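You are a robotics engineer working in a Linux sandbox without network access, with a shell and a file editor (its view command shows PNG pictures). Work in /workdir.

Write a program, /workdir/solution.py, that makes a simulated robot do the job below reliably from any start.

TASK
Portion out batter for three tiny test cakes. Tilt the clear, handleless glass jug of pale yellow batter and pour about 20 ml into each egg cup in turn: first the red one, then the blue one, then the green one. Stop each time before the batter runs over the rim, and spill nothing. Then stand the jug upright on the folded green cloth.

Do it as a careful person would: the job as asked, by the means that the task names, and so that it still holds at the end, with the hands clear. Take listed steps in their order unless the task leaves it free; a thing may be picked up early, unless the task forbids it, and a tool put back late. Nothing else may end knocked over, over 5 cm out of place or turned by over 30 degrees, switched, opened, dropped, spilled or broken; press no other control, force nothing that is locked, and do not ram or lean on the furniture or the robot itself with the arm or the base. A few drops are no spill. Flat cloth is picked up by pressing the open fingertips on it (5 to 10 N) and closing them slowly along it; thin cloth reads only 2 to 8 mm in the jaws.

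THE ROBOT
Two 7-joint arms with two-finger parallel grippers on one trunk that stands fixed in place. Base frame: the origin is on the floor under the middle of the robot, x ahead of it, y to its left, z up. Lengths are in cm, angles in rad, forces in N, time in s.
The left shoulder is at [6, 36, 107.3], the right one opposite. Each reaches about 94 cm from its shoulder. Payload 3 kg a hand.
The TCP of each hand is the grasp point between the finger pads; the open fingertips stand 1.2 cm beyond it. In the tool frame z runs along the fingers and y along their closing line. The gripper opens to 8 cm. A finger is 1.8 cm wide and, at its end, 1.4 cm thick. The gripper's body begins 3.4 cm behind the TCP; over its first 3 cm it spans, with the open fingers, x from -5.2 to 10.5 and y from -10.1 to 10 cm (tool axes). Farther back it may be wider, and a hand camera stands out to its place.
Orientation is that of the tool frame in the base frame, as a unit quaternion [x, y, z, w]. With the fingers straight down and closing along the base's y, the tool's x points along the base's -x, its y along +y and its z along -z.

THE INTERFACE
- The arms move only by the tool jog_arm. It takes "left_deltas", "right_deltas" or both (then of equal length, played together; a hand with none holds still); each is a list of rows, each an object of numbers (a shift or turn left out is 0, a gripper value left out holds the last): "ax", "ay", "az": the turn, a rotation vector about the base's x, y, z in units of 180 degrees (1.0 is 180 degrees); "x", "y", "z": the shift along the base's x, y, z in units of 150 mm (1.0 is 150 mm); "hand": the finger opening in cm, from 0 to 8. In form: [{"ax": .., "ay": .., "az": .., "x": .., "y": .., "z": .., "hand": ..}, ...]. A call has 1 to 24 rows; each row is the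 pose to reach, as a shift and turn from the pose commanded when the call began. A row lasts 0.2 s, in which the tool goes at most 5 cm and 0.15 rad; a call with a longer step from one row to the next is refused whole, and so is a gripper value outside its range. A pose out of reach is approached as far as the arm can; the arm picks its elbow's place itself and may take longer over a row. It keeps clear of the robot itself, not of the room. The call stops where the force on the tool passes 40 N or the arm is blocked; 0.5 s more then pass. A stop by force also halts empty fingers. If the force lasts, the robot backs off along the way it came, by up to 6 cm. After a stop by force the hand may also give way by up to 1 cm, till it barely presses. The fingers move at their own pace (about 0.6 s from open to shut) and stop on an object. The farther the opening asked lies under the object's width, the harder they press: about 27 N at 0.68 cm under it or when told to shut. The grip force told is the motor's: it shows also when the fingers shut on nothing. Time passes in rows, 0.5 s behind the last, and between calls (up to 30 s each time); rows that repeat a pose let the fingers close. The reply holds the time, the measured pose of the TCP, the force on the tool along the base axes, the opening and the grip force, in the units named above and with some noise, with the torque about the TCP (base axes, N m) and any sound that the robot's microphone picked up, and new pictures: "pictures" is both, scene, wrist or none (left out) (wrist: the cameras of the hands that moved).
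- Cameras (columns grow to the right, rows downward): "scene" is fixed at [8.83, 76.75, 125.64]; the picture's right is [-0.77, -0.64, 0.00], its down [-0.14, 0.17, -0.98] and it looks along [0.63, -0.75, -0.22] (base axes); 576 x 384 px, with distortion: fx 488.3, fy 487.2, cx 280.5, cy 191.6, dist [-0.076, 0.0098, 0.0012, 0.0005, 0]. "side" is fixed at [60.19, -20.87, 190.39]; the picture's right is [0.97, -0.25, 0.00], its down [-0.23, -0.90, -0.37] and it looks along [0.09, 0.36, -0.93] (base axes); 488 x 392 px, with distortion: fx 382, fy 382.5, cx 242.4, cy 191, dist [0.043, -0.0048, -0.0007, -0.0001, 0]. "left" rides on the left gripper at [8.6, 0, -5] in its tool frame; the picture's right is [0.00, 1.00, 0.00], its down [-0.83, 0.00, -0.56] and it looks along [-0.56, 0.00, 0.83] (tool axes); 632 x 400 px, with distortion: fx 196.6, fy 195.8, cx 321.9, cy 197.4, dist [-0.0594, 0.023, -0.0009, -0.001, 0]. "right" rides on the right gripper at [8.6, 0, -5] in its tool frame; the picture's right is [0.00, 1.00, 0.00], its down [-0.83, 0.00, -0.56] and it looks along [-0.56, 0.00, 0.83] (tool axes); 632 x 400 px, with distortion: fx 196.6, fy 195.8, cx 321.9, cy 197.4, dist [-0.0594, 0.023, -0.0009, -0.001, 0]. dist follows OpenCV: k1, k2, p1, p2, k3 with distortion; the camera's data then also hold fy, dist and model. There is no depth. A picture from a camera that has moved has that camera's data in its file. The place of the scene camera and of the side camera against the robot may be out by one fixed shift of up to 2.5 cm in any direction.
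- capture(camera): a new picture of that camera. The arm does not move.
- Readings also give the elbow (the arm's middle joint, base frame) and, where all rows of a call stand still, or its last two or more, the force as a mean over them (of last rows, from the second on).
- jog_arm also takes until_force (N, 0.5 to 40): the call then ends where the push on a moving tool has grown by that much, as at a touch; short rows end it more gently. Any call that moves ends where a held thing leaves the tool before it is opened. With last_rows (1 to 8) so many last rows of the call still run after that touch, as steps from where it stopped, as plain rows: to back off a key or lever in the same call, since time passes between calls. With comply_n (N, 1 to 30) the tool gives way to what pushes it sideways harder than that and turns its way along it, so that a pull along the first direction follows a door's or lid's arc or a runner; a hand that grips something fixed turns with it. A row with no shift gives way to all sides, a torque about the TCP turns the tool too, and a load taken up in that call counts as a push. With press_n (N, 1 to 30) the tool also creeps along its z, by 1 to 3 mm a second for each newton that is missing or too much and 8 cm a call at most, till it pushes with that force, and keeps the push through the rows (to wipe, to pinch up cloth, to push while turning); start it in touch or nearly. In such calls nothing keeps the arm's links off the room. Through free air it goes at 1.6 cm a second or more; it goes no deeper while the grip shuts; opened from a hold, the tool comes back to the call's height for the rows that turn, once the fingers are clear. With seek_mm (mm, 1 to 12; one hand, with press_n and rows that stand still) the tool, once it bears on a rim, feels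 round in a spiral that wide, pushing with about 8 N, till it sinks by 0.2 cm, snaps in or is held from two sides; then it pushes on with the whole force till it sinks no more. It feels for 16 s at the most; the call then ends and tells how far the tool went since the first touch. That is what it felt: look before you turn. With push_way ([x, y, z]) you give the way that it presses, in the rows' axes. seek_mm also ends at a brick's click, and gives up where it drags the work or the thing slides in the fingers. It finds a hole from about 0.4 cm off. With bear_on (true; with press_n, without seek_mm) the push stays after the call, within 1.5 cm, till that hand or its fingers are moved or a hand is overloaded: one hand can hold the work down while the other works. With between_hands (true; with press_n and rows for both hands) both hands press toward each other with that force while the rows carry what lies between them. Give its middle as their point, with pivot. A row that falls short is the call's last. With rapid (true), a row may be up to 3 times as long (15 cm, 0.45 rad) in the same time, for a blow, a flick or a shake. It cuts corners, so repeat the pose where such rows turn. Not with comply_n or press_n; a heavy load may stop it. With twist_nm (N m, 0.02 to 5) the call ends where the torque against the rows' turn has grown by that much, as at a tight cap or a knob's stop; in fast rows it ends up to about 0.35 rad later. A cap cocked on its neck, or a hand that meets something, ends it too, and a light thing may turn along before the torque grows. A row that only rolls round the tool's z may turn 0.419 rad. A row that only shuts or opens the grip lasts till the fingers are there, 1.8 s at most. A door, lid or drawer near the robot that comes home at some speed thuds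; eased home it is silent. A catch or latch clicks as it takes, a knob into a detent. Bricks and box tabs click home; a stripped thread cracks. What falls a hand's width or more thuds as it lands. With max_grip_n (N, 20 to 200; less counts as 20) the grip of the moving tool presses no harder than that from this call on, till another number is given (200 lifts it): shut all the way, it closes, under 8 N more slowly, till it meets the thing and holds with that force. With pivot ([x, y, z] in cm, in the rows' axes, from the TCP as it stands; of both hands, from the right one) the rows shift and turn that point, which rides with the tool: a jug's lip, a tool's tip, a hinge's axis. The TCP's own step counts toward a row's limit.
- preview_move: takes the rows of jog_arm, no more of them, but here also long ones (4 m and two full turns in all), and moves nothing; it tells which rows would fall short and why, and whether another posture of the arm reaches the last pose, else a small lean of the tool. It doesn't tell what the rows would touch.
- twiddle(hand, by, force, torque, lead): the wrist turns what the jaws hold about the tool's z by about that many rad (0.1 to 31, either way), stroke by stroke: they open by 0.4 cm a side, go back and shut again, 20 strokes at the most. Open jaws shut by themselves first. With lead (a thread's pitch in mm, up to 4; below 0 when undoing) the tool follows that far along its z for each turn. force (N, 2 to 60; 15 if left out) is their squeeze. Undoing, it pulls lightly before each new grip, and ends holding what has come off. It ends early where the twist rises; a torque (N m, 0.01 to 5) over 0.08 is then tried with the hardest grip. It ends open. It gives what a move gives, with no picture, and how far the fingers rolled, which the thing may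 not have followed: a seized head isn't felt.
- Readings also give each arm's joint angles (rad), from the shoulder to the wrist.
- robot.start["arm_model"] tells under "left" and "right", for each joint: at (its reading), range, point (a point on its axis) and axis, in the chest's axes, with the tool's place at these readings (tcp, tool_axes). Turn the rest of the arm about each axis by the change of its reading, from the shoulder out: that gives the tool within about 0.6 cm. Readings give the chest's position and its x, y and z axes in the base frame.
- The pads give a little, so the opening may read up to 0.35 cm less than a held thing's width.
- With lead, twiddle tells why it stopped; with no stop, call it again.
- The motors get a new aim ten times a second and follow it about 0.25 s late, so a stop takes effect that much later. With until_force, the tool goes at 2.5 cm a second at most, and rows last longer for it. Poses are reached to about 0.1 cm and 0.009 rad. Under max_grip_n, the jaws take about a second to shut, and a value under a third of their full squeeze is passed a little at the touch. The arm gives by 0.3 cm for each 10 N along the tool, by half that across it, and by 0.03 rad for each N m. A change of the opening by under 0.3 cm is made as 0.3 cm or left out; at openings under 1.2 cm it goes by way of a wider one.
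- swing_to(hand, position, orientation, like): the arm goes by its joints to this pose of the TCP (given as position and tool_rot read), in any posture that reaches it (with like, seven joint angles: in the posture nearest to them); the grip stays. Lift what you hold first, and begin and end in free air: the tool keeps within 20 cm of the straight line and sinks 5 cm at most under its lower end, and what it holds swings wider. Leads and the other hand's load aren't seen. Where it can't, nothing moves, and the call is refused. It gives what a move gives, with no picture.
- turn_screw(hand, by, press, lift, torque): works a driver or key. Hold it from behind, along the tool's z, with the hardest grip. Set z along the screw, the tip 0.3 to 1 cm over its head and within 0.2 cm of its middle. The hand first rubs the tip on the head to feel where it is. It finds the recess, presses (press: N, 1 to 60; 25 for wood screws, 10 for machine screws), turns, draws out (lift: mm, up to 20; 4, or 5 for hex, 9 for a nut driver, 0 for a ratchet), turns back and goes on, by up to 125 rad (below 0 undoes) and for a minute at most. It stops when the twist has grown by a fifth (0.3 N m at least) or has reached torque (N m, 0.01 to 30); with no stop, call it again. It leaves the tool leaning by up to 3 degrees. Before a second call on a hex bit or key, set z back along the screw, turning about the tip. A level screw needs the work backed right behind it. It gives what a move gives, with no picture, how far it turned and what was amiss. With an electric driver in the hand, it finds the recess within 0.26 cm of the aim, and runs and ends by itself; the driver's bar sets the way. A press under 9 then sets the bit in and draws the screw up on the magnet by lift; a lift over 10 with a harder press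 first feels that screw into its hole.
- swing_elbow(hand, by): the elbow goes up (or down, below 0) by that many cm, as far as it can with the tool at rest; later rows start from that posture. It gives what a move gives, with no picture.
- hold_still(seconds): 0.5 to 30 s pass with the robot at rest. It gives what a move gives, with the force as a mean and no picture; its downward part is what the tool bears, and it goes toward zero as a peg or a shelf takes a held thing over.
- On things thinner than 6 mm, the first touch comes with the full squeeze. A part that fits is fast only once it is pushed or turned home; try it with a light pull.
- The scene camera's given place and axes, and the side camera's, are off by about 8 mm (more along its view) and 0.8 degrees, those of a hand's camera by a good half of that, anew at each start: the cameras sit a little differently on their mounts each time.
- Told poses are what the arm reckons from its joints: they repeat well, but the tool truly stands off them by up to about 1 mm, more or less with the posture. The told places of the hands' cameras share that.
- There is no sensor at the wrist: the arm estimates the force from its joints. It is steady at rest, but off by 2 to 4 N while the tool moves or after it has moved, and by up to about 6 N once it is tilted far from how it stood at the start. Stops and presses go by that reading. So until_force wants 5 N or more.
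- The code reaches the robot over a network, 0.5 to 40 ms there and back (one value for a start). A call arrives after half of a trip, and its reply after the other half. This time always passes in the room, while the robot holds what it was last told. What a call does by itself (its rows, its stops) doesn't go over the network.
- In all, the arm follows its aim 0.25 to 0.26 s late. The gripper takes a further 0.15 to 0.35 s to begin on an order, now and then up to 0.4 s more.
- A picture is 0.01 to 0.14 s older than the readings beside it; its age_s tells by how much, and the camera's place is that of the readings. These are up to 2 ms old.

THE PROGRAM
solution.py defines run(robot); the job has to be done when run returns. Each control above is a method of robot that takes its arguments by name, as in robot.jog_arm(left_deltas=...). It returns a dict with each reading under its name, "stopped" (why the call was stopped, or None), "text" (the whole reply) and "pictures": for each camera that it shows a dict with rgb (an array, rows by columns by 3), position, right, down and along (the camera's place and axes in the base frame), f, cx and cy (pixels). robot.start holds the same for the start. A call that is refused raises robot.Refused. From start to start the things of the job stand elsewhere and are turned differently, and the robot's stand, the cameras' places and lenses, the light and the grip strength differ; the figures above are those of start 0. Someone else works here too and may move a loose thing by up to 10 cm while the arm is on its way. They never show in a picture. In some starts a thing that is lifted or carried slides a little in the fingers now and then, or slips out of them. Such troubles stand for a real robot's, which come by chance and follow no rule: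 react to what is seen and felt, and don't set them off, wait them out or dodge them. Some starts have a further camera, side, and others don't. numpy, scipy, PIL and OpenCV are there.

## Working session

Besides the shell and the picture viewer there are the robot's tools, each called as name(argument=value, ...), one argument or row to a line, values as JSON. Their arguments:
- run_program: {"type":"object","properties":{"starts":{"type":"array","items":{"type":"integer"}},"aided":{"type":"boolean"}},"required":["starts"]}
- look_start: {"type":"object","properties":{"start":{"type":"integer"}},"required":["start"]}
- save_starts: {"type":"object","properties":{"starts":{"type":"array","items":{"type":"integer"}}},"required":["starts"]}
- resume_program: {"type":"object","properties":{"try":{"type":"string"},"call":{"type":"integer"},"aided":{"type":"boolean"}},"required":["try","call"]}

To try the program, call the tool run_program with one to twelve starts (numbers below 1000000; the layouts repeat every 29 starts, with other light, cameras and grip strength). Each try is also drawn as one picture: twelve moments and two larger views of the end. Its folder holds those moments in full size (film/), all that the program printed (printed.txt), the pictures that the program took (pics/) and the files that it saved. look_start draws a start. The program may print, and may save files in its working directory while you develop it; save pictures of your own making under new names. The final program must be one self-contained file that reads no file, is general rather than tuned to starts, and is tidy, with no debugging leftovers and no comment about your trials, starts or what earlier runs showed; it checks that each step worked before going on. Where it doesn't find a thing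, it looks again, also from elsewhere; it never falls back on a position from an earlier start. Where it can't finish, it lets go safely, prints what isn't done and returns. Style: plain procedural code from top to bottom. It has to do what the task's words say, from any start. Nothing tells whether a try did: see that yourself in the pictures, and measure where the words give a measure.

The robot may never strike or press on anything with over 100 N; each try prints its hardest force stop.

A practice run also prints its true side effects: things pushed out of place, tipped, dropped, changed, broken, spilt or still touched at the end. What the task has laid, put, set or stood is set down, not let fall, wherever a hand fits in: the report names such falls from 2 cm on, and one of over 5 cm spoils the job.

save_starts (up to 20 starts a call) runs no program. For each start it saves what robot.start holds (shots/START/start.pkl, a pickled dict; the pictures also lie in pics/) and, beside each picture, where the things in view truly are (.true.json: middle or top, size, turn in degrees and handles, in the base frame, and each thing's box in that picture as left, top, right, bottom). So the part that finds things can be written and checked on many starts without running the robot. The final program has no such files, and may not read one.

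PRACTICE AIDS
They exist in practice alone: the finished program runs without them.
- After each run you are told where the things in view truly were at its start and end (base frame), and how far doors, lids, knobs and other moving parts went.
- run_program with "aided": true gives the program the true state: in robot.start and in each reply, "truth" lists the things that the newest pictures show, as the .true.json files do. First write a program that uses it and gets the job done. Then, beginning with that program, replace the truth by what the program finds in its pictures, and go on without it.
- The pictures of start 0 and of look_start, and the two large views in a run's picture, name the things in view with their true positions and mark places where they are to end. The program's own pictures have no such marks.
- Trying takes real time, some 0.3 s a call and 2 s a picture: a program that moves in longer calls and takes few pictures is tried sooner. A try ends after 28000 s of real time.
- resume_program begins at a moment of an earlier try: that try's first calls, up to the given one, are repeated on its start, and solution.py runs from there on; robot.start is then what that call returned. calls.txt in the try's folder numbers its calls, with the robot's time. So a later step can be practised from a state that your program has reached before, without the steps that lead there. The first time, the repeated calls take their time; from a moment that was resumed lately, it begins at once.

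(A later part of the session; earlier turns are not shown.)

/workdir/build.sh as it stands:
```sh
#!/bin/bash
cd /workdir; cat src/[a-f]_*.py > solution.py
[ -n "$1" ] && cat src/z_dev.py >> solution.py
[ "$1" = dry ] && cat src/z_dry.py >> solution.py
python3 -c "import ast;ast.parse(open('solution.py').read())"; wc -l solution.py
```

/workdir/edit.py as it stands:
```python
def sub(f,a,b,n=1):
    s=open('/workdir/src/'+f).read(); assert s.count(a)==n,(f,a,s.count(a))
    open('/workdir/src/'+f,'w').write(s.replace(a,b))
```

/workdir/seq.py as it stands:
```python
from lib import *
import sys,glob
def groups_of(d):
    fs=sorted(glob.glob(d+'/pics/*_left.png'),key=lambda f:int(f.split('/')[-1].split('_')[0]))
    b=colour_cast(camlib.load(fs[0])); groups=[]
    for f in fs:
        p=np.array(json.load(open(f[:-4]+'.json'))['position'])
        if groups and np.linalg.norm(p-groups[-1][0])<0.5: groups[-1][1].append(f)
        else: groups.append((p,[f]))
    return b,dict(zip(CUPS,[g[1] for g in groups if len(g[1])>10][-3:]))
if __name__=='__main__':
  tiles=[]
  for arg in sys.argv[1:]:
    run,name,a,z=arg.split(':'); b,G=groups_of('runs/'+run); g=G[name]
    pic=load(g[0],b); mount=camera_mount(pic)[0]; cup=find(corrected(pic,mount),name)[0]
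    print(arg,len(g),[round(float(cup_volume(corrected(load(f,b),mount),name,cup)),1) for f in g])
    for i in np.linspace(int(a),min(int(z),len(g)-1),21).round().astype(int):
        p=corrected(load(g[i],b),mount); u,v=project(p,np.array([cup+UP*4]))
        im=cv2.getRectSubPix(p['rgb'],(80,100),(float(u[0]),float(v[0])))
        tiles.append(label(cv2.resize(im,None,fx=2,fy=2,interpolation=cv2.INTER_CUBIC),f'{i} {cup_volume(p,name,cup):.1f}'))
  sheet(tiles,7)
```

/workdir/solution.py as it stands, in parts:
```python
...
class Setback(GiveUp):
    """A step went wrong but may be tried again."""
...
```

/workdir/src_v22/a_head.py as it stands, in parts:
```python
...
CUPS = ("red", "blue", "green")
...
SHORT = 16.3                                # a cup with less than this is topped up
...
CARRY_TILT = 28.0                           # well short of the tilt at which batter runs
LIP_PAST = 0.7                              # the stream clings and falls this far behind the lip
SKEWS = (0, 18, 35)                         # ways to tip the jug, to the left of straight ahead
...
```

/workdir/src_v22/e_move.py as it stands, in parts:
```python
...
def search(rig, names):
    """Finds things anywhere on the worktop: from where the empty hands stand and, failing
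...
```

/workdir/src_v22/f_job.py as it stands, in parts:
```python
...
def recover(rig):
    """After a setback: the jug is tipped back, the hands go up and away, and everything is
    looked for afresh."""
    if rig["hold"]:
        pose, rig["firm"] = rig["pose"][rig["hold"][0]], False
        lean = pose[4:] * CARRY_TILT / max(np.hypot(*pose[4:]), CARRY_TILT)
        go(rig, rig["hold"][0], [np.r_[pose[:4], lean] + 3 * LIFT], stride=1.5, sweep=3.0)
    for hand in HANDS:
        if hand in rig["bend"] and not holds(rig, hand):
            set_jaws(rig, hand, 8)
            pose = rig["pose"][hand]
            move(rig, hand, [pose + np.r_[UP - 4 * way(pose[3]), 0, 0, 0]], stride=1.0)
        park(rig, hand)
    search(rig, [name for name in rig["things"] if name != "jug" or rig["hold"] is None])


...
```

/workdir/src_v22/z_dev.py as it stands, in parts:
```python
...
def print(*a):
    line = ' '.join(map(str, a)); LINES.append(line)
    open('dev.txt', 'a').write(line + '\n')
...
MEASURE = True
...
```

```bash
cd /workdir; python3 - <<'EOF'
from edit import sub
sub('f_job.py','''    """After a setback: the jug is tipped back, the hands go up and away, and everything is
    looked for afresh."""''','''    """After a setback: the jug is tipped back, the hands go up and away, and what is still
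    needed is looked for afresh."""''')
sub('f_job.py','''    search(rig, [name for name in rig["things"] if name != "jug" or rig["hold"] is None])
''','''    unfilled = [name for name in CUPS if rig["poured"][name] <= SHORT]
    search(rig, [*unfilled, "cloth"] if rig["hold"] else [*unfilled, "cloth", "jug"])
''')
sub('a_head.py','LIP_PAST = 0.7 ','LIP_PAST = 0.9 ')
EOF
cat t32.py; time python3 t32.py | tail -8; cat src/z_dev.py; cat src/z_dry.py; cat src/z_wrong.py
```

```text
from lib import *
from multiprocessing import Pool
import sys
def one(s):
    st=start(s); th=truth(s); out=[]; worst=0
    for name in (*CUPS,'jug','cloth'):
        fs=[]
        for h in HANDS:
            p=st['pictures'][h]; f=find(p,name)
            if f: fs.append((f[1]-np.linalg.norm(f[0]-p['position'])/150,f[1],apart(f[0],th[name]),h[0],f[0]))
        if not fs: out.append(f'{name} MISSING'); continue
        b=max(fs,key=lambda f:f[0]); worst=max(worst,b[2])
        if b[2]>2 or b[1]<0.62: out.append(f'{name} best {b[3]} share {b[1]:.2f} err {b[2]:.1f}')
        for f in fs:
            if f is not b and f[2]>3.5: out.append(f'({name} other {f[3]} share {f[1]:.2f} err {f[2]:.1f} at {f[4][:2]})')
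    return s,worst,out
if __name__=='__main__':
    with Pool(2) as P: res=P.map(one,range(300,360))
    for s,w,o in res:
        if o: print(s,s%29,o)
    print(np.sort([r[1] for r in res]))
314 24 ['(cloth other r share 0.53 err 3.9 at [71.89 36.34])']
327 8 ['(cloth other r share 0.93 err 3.6 at [64.05 31.22])']
357 9 ['jug best l share 0.96 err 2.2']
[0.31 0.49 0.52 0.55 0.55 0.56 0.57 0.61 0.61 0.61 0.62 0.65 0.66 0.67 0.68 0.68 0.68 0.7  0.7  0.72 0.76 0.76 0.77 0.77 0.8  0.82 0.88 0.92 0.93 0.94 0.95 0.97 1.   1.03 1.03 1.04 1.05 1.06 1.09
 1.09 1.1  1.1  1.1  1.12 1.12 1.12 1.13 1.16 1.16 1.18 1.19 1.22 1.24 1.24 1.5  1.55 1.59 1.81 1.85 2.25]


# ======== development logging only
import json, pickle, traceback
np.set_printoptions(precision=2, suppress=True, linewidth=250)
import builtins
LINES = []
def print(*a):
    line = ' '.join(map(str, a)); LINES.append(line)
    open('dev.txt', 'a').write(line + '\n')
class Spy:
    def __init__(s, robot):
        s.r = robot; s.start = robot.start; s.Refused = robot.Refused; s.n = 0; s.last = robot.start; s.truth = {}; s.log = []; s.rig = None; s.prev = robot.start; s.rel = np.zeros(4); s.first = {}; s.pours = {}; s.surface = None
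        s.note(robot.start, 'start', {})
    def note(s, r, kind, kw):
        if 'clock' in r: s.prev = s.last; s.last = r
        s.log.append(dict(n=s.n, kind=kind, reading={k: v for k, v in r.items() if k not in ('pictures', 'arm_model')},
                          cam=kw.get('camera'), **{k: s.rig and (dict(s.rig[k]) if isinstance(s.rig[k], dict) else s.rig[k]) for k in ('hold', 'things', 'pose', 'level', 'slide')}))
        for t in r.get('truth', []):
            name = t['name']
            if not name.startswith(('jug', 'egg', 'folded')): continue
            c = np.array(t['centre']); key = name[:3]
            if key == 'egg':
                old = [k for k in s.truth if k.startswith('egg')]
                near = sorted(old, key=lambda k: np.linalg.norm(s.truth[k] - c))
                key = near[0] if near and (len(old) == 3 or np.linalg.norm(s.truth[near[0]] - c) < 4) else f'egg{len(old)}'
            hold = s.rig and s.rig['hold']
            if key == 'jug' and hold:
                p = measured_pose(s.last, hold[0]); ax = jug_axes(*p[3:])
                rel = np.r_[ax.T @ (c - p[:3]), t['tilt'] - np.hypot(*p[4:])]
                s.rel = rel
                if 'rel' not in s.truth or np.any(abs(rel - s.truth['rel']) > [.2, .2, .2, 1.6]):
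                    print(f'  T[{s.n}] in hand', rel, 'w', s.last[hold[0] + '_width'], 'yaw', round((t['yaw'] - p[3]) % 36)); s.truth['rel'] = rel
                s.truth.pop('jug', None)
            elif key not in s.truth or np.linalg.norm(c - s.truth[key]) > 0.25:
                jump = key in s.truth and np.linalg.norm(c - s.truth[key]) > 1.5
                print(f'  T[{s.n}] {key}', c, t['yaw'], t['tilt'], 't', s.last['clock'], *(['MOVED from', s.truth[key], 'hands before/after', [[round(float(np.linalg.norm(s.truth[key] - q[h + '_position']))) for h in HANDS] for q in (s.prev, s.last)]] if jump else [])); s.truth[key] = c
                if key == 'jug': s.truth.pop('rel', None)
    def __getattr__(s, kind):
        def call(**kw):
            try: r = getattr(s.r, kind)(**kw)
            except s.Refused as e:
                print(f'  [{s.n}] REFUSED', kind, e); raise
            s.n += 1; s.note(r, kind, kw)
            if r.get('stopped') and kw.get('until_force') != 7: print(f'  [{s.n}] STOP', r['stopped'][:110], [r[h + '_wrist_force'] for h in HANDS], [r[h + '_position'] for h in HANDS])
            for l in r.get('text', '').splitlines():
                if 'sound' in l or 'out of reach' in l: print(f'  [{s.n}] TEXT', l)
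            return r
        return call
def spy_on(name, show):
    inner = globals()[name]
    def outer(*a, **k):
        if isinstance(a[0], dict) and 'robot' in a[0]: SPY.rig = a[0]
        out = inner(*a, **k)
        print(f'[{SPY.n}] t={SPY.last["clock"]}', name, show(a, out))
        return out
    globals()[name] = outer
def err(p):
    c = [v for k, v in SPY.truth.items() if k != 'rel']
    return (p[:2] - min(c, key=lambda v: apart(v, p))[:2]) if c else ''
spy_on('search', lambda a, o: {k: v[:2].round(1).tolist() for k, v in a[0]['things'].items()})
spy_on('look', lambda a, o: f"{a[1:]} {o is not None} " + (f"{a[0]['things'][a[2]][:2]} err {err(a[0]['things'][a[2]])}" if a[2:] and a[2] else '') + f" cloth err {err(a[0]['things']['cloth'])}")
spy_on('camera_mount', lambda a, o: f'{o[0]} {o[1]:.2f}')
spy_on('fit_surface', lambda a, o: f"{o[0]} {o[1]:.2f} level {a[2]:.2f} slide {o[0] - [a[2] - GRIP_HEIGHT, 0, GRIP_DEPTH]} true {getattr(SPY, 'rel', np.zeros(4))[:3] - [0.1, 0, GRIP_DEPTH] if SPY.rig['hold'] else ''}")
spy_on('take_jug', lambda a, o: f"{a[1:]} {a[0]['hold']} {a[0]['pose'][a[1]]} w {a[0]['reading'][a[1] + '_width']} f {a[0]['reading'][a[1] + '_grip_force']}")
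spy_on('leave_jug', lambda a, o: f"{a[1]} {a[2]:.0f} {a[0]['hold']}")
spy_on('plan_pour', lambda a, o: f"{a[1]} " + (f"{np.array(o[0])} {o[1]}" if o else 'None'))
spy_on('pour', lambda a, o: (a[1], a[0]['next tilt']))
spy_on('cup_volume', lambda a, o: f"{a[1]} {o:.1f} tilt {np.hypot(*SPY.rig['pose']['right'][4:]):.1f} w {SPY.last['right_width']}")
plain_fill = fill_cup
def fill_cup(rig, name):
    done = plain_fill(rig, name)
    if done and MEASURE:
        rig['reading'] = rig['robot'].hold_still(seconds=4); check_hold(rig)
        print(f"JUG {name} cup {rig['poured'][name]:.1f} jug {(SPY.first[name][0] - SPY.surface[0]) * np.pi * (JUG_INSIDE + JUG_TAPER * (rig['level'] + .2)) ** 2:.1f} w {SPY.first[name][1]} {SPY.last['right_width']} pours {SPY.pours[name]}")
    return done
MEASURE = True
plain_surface, plain_pour = fit_surface, pour
def fit_surface(*a):
    out = plain_surface(*a); SPY.surface = out[0]; return out
def pour(rig, name, plan):
    SPY.first.setdefault(name, (SPY.surface[0], SPY.last['right_width'])); SPY.pours[name] = SPY.pours.get(name, 0) + 1
    return plain_pour(rig, name, plan)
plain_run = run
def run(robot):
    global SPY
    SPY = Spy(robot)
    try:
        plain_run(SPY)
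    except Exception:
        print(traceback.format_exc())
    print('end', SPY.n, SPY.last['clock'])
    builtins.print('\n'.join(l[:150] for l in LINES if l.startswith(('Wrong', 'The j', 'The h', 'Try', 'Stop', 'Trace', 'JUG')) or any(k in l for k in ('MOVED', 'STOP', 'TEXT', 'REFUSED'))))
    pickle.dump(dict(log=SPY.log, camera=SPY.rig['camera']), open('log.pkl', 'wb'))
# no batter is poured: the jug is only tipped part of the way
DONE = set(); MEASURE = False
def pour(rig, name, plan):
    at = lambda tilt: seated(rig, pour_pose(rig['things'][name], plan, tilt))
    tilt = onset(rig["level"]) - 7
    go(rig, "right", [at(a) for a in np.linspace(CARRY_TILT, tilt, 6)], stride=1.5, sweep=2.5)
    go(rig, "right", [at(a) for a in np.linspace(tilt, CARRY_TILT, 6)], stride=1.5, sweep=3.0)
    DONE.add(name); rig['poured'][name] = 17.5
def cup_volume(picture, name, cup): return 17.5 if name in DONE else 0.0
# wrong beliefs: things are believed to be 5-10 cm from where they are, just before the arm goes there
RNG = None; WRONGED = set()
def wrong(rig, name):
    global RNG
    if RNG is None: RNG = np.random.default_rng(int(abs(rig['robot'].start['right_position'][0]) * 100) + SEED)
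    if name in WRONGED: return
    WRONGED.add(name); th = rig['things']; rad = {'jug': 4.05, 'cloth': 8, **dict.fromkeys(CUPS, 2.3)}
    while True:
        p = th[name] + way(RNG.uniform(0, 360)) * RNG.uniform(3, 10)
        if all(apart(p, q) > rad[name] + rad[n] + 1.5 for n, q in th.items() if n != name and not (n == 'jug' and rig['hold'])) and p[0] > 54: break
    print('Wrong', name, (p - th[name])[:2]); th[name] = p
_take, _fill, _hover = take_jug, fill_cup, hover
def take_jug(rig, *a): wrong(rig, 'jug'); return _take(rig, *a)
def fill_cup(rig, name):
    if rig['hold']: wrong(rig, name)
    return _fill(rig, name)
_stand = stand_on_cloth
def stand_on_cloth(rig):
    if rig['hold'] and plan_grip(rig['arms'][rig['hold'][0]], rig['hold'][1], rig['things']['cloth'] + UP * CLOTH_HEIGHT, rig['things']): wrong(rig, 'cloth')
    return _stand(rig)
real	0m16.379s
user	0m29.747s
sys	0m0.349s
```

```bash
cd /workdir; cat > src/z_fault.py <<'EOF'
# software setbacks injected once each
FIRED = set(); MEASURE = False
def fire(tag):
    if tag not in FIRED:
        FIRED.add(tag); raise Setback('of injected ' + tag)
_jaws, _vol, _move = set_jaws, cup_volume, move
def set_jaws(rig, hand, opening):
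    if opening == 0: fire('grip')
    return _jaws(rig, hand, opening)
def cup_volume(picture, name, cup):
    v = _vol(picture, name, cup)
    if name == 'blue' and v > 7: fire('pour')
    return v
def move(rig, hand, poses, **k):
    ok = _move(rig, hand, poses, **k)
    if k.get('until_force') == 7 and min(rig['poured'].values()) > SHORT: fire('set-down')
    return ok
EOF
./build.sh dev; cat src/z_fault.py >> solution.py
```

```text
1133 solution.py
```

run_program(
  starts=[0,3,11],
  aided=true,
)

```text
start 0: the program ran to its end; ended at 427 s after 404 calls; force stops 0; side effects: none; picture: runs/023_start0/film.png
truly, at the start (base frame, cm): jug of waffle batter middle [72.5, 17.4, 97.0], turned -79.0 degrees; egg cup middle [68.1, -2.8, 93.1], turned 109.0 degrees; egg cup middle [83.4, -10.3, 93.1], turned -121.0 degrees; egg cup middle [64.7, -21.2, 93.1], turned -42.0 degrees; folded cleaning cloth middle [79.2, 38.9, 91.8], turned 153.0 degrees; hob power key middle [64.4, -48.0, 91.6], slid to -0.0 (shut 0.0, open 0.2); hob minus key middle [64.4, -52.0, 91.6], slid to -0.0 (shut 0.0, open 0.2)
truly, at the end (base frame, cm): jug of waffle batter middle [79.0, 38.3, 98.6], turned -77.0 degrees; egg cup middle [68.1, -2.8, 93.1], turned 109.0 degrees; egg cup middle [83.4, -10.3, 93.1], turned -121.0 degrees; egg cup middle [64.7, -21.2, 93.1], turned -42.0 degrees; folded cleaning cloth middle [79.2, 38.9, 91.8], turned 153.0 degrees; hob power key middle [64.4, -48.0, 91.6], slid to -0.0 (shut 0.0, open 0.2); hob minus key middle [64.4, -52.0, 91.6], slid to -0.0 (shut 0.0, open 0.2); hob plus key middle [64.4, -56.0, 91.6], slid to -0.0 (shut 0.0, open 0.2); air fryer timer dial middle [83.3, 64.5, 112.9], turned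 to 0.0 degrees (shut 0.0, open 270.0)
truly, parts that move: hob power key slides from 0 (shut) to 2 (open) mm: -0 at the start, -0 to -0 on the way, -0 at the end; hob minus key slides from 0 (shut) to 2 (open) mm: -0 at the start, -0 to -0 on the way, -0 at the end; air fryer timer dial turns from 0 (shut) to 270 (open) degrees: 0 at the start, 0 to 0 on the way, 0 at the end; hob plus key slides from 0 (shut) to 2 (open) mm: -0 at the start, -0 to -0 on the way, -0 at the end; hob one zone key slides from 0 (shut) to 2 (open) mm: -0 at the start, -0 to -0 on the way, -0 at the end; hob two zone key slides from 0 (shut) to 2 (open) mm: -0 at the start, -0 to -0 on the way, -0 at the end; hob three zone key slides from 0 (shut) to 2 (open) mm: -0 at the start, -0 to -0 on the way, -0 at the end; top tableware drawer slides from 0 (shut) to 450 (open) mm: 0 at the start, 0 to 0 on the way, 0 at the end
Trying again, because of injected grip.
Trying again, because of injected pour.
Trying again, because of injected set-down.
The jug stands on the cloth.

start 3: the program ran to its end; ended at 448 s after 437 calls; force stops 0; side effects: none; picture: runs/023_start3/film.png
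truly, at the start (base frame, cm): jug of waffle batter middle [71.8, 6.9, 97.0], turned -38.0 degrees; egg cup middle [68.8, -3.8, 93.1], turned -143.0 degrees; egg cup middle [82.1, -12.0, 93.1], turned -129.0 degrees; egg cup middle [62.8, -27.0, 93.1], turned -131.0 degrees; folded cleaning cloth middle [72.1, 26.3, 91.8], turned 134.0 degrees; hob power key middle [64.4, -48.0, 91.6], slid to -0.0 (shut 0.0, open 0.2); hob minus key middle [64.4, -52.0, 91.6], slid to -0.0 (shut 0.0, open 0.2); hob plus key middle [64.4, -56.0, 91.6], slid to -0.0 (shut 0.0, open 0.2)
truly, at the end (base frame, cm): jug of waffle batter middle [71.9, 26.7, 98.6], turned -24.0 degrees; egg cup middle [68.8, -3.8, 93.1], turned -143.0 degrees; egg cup middle [82.1, -12.0, 93.1], turned -129.0 degrees; egg cup middle [62.8, -27.0, 93.1], turned -131.0 degrees; folded cleaning cloth middle [72.1, 26.3, 91.8], turned 134.0 degrees; hob power key middle [64.4, -48.0, 91.6], slid to -0.0 (shut 0.0, open 0.2); hob minus key middle [64.4, -52.0, 91.6], slid to -0.0 (shut 0.0, open 0.2); hob plus key middle [64.4, -56.0, 91.6], slid to -0.0 (shut 0.0, open 0.2); air fryer timer dial middle [83.3, 64.5, 112.9], turned to 0.0 degrees (shut 0.0, open 270.0)
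truly, parts that move: hob power key slides from 0 (shut) to 2 (open) mm: -0 at the start, -0 to -0 on the way, -0 at the end; hob minus key slides from 0 (shut) to 2 (open) mm: -0 at the start, -0 to -0 on the way, -0 at the end; hob plus key slides from 0 (shut) to 2 (open) mm: -0 at the start, -0 to -0 on the way, -0 at the end; air fryer timer dial turns from 0 (shut) to 270 (open) degrees: 0 at the start, 0 to 0 on the way, 0 at the end; hob one zone key slides from 0 (shut) to 2 (open) mm: -0 at the start, -0 to -0 on the way, -0 at the end; hob two zone key slides from 0 (shut) to 2 (open) mm: -0 at the start, -0 to -0 on the way, -0 at the end; hob three zone key slides from 0 (shut) to 2 (open) mm: -0 at the start, -0 to -0 on the way, -0 at the end; top tableware drawer slides from 0 (shut) to 450 (open) mm: 0 at the start, 0 to 0 on the way, 0 at the end
Trying again, because of injected grip.
Trying again, because of injected pour.
Trying again, because of injected set-down.
The jug stands on the cloth.

start 11: the program ran to its end; ended at 424 s after 391 calls; force stops 0; side effects: none; picture: runs/023_start11/film.png
truly, at the start (base frame, cm): jug of waffle batter middle [59.9, 13.0, 97.0], turned -177.0 degrees; egg cup middle [58.8, -12.8, 93.1], turned -14.0 degrees; egg cup middle [75.8, -19.1, 93.1], turned -17.0 degrees; egg cup middle [62.0, -24.2, 93.1], turned 144.0 degrees; folded cleaning cloth middle [76.4, 27.0, 91.8], turned 89.0 degrees; hob power key middle [59.4, -48.0, 91.6], slid to -0.0 (shut 0.0, open 0.2); hob minus key middle [59.4, -52.0, 91.6], slid to -0.0 (shut 0.0, open 0.2); pepper jar middle [90.5, 36.5, 96.5], turned -70.0 degrees; hob plus key middle [59.4, -56.0, 91.6], slid to -0.0 (shut 0.0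, open 0.2); kitchen roll middle [98.0, 20.0, 102.5], turned -90.0 degrees
truly, at the end (base frame, cm): jug of waffle batter middle [76.2, 26.5, 98.6], turned -145.0 degrees; egg cup middle [58.8, -12.8, 93.1], turned -14.0 degrees; egg cup middle [75.8, -19.1, 93.1], turned -17.0 degrees; egg cup middle [62.0, -24.2, 93.1], turned 144.0 degrees; folded cleaning cloth middle [76.4, 27.0, 91.8], turned 89.0 degrees; hob power key middle [59.4, -48.0, 91.6], slid to -0.0 (shut 0.0, open 0.2); hob minus key middle [59.4, -52.0, 91.6], slid to -0.0 (shut 0.0, open 0.2); hob plus key middle [59.4, -56.0, 91.6], slid to -0.0 (shut 0.0, open 0.2); air fryer timer dial middle [78.3, 64.5, 112.9], turned to 0.0 degrees (shut 0.0, open 270.0); air fryer temperature dial middle [78.3, 73.5, 112.9], turned to 0.0 degrees (shut 0.0, open 270.0); pepper jar middle [90.5, 36.5, 96.5], turned -70.0 degrees; paprika jar middle [90.0, 47.5, 96.5], turned -70.0 degrees; marjoram jar middle [91.5, 42.0, 96.5], turned -70.0 degrees
truly, parts that move: hob power key slides from 0 (shut) to 2 (open) mm: -0 at the start, -0 to -0 on the way, -0 at the end; hob minus key slides from 0 (shut) to 2 (open) mm: -0 at the start, -0 to -0 on the way, -0 at the end; hob plus key slides from 0 (shut) to 2 (open) mm: -0 at the start, -0 to -0 on the way, -0 at the end; air fryer timer dial turns from 0 (shut) to 270 (open) degrees: 0 at the start, 0 to 0 on the way, 0 at the end; air fryer temperature dial turns from 0 (shut) to 270 (open) degrees: 0 at the start, 0 to 0 on the way, 0 at the end; hob one zone key slides from 0 (shut) to 2 (open) mm: -0 at the start, -0 to -0 on the way, -0 at the end; hob two zone key slides from 0 (shut) to 2 (open) mm: -0 at the start, -0 to -0 on the way, -0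 at the end; hob three zone key slides from 0 (shut) to 2 (open) mm: -0 at the start, -0 to -0 on the way, -0 at the end
Trying again, because of injected grip.
Trying again, because of injected pour.
Trying again, because of injected set-down.
The jug stands on the cloth.
```

```bash
cd /workdir; grep -hE "The .* cup holds" runs/023_start*/dev.txt; python3 t35.py 023
```

```text
The red cup holds about 18 ml.
The blue cup holds about 18 ml.
The green cup holds about 19 ml.
The red cup holds about 18 ml.
The blue cup holds about 17 ml.
The green cup holds about 19 ml.
The red cup holds about 17 ml.
The blue cup holds about 18 ml.
The green cup holds about 17 ml.multiprocessing.pool.RemoteTraceback: 
"""
Traceback (most recent call last):
  File "/workdir/t35.py", line 10, in one
    pic=load(g[0],b); mount=camera_mount(pic)[0]; cups[name]=find(corrected(pic,mount),name)[0]
                                                             ~~~~~~~~~~~~~~~~~~~~~~~~~~~~~~~^^^
TypeError: 'NoneType' object is not subscriptable
"""

The above exception was the direct cause of the following exception:

Traceback (most recent call last):
  File "/workdir/t35.py", line 27, in <module>
    with Pool(2) as P: res=P.map(one,[d for a in sys.argv[1:] for d in sorted(glob.glob(f'runs/{a}_start*'))])
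                           ~~~~~^^^^^^^^^^^^^^^^^^^^^^^^^^^^^^^^^^^^^^^^^^^^^^^^^^^^^^^^^^^^^^^^^^^^^^^^^^^^^^
TypeError: 'NoneType' object is not subscriptable
```

View /workdir/runs/023_start11/film.png

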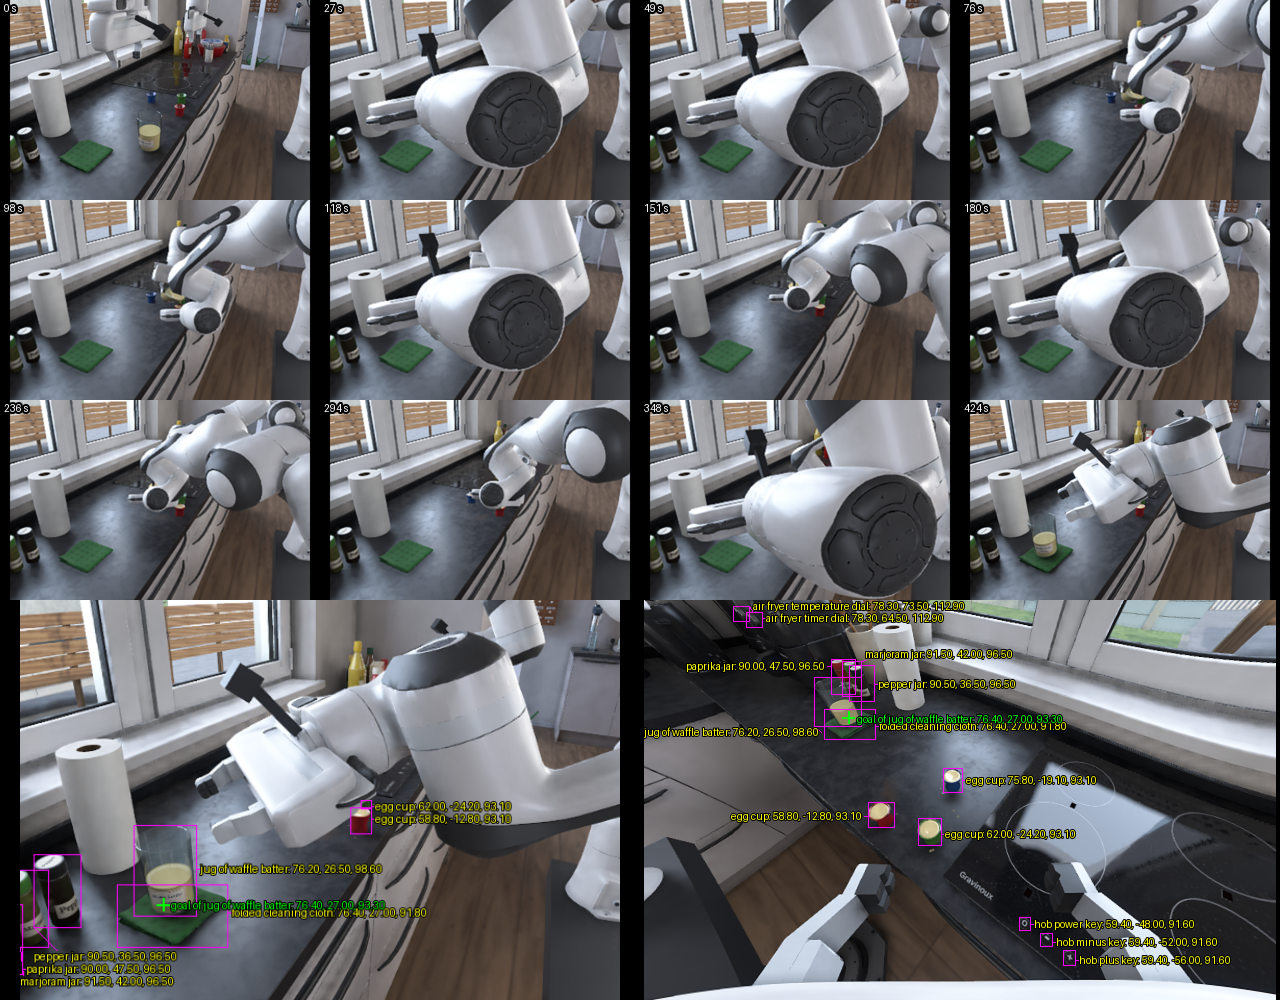

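```bash
cd /workdir; ./build.sh; python3 - <<'EOF'
import ast,re
s=open('solution.py').read(); t=ast.parse(s)
names=[n.name for n in t.body if isinstance(n,(ast.FunctionDef,ast.ClassDef))]
for n in t.body:
    if isinstance(n,ast.Assign):
        for g in n.targets: names+=[x.id for x in ast.walk(g) if isinstance(x,ast.Name)]
print('unused',[n for n in names if len(re.findall(r'\b'+n+r'\b',s))<2])
print(max(map(len,s.splitlines())), 'truth' in s, 'open(' in s)
EOF
cp solution.py solution_v24.py
```

```text
1039 solution.py
unused []
100 False False
```

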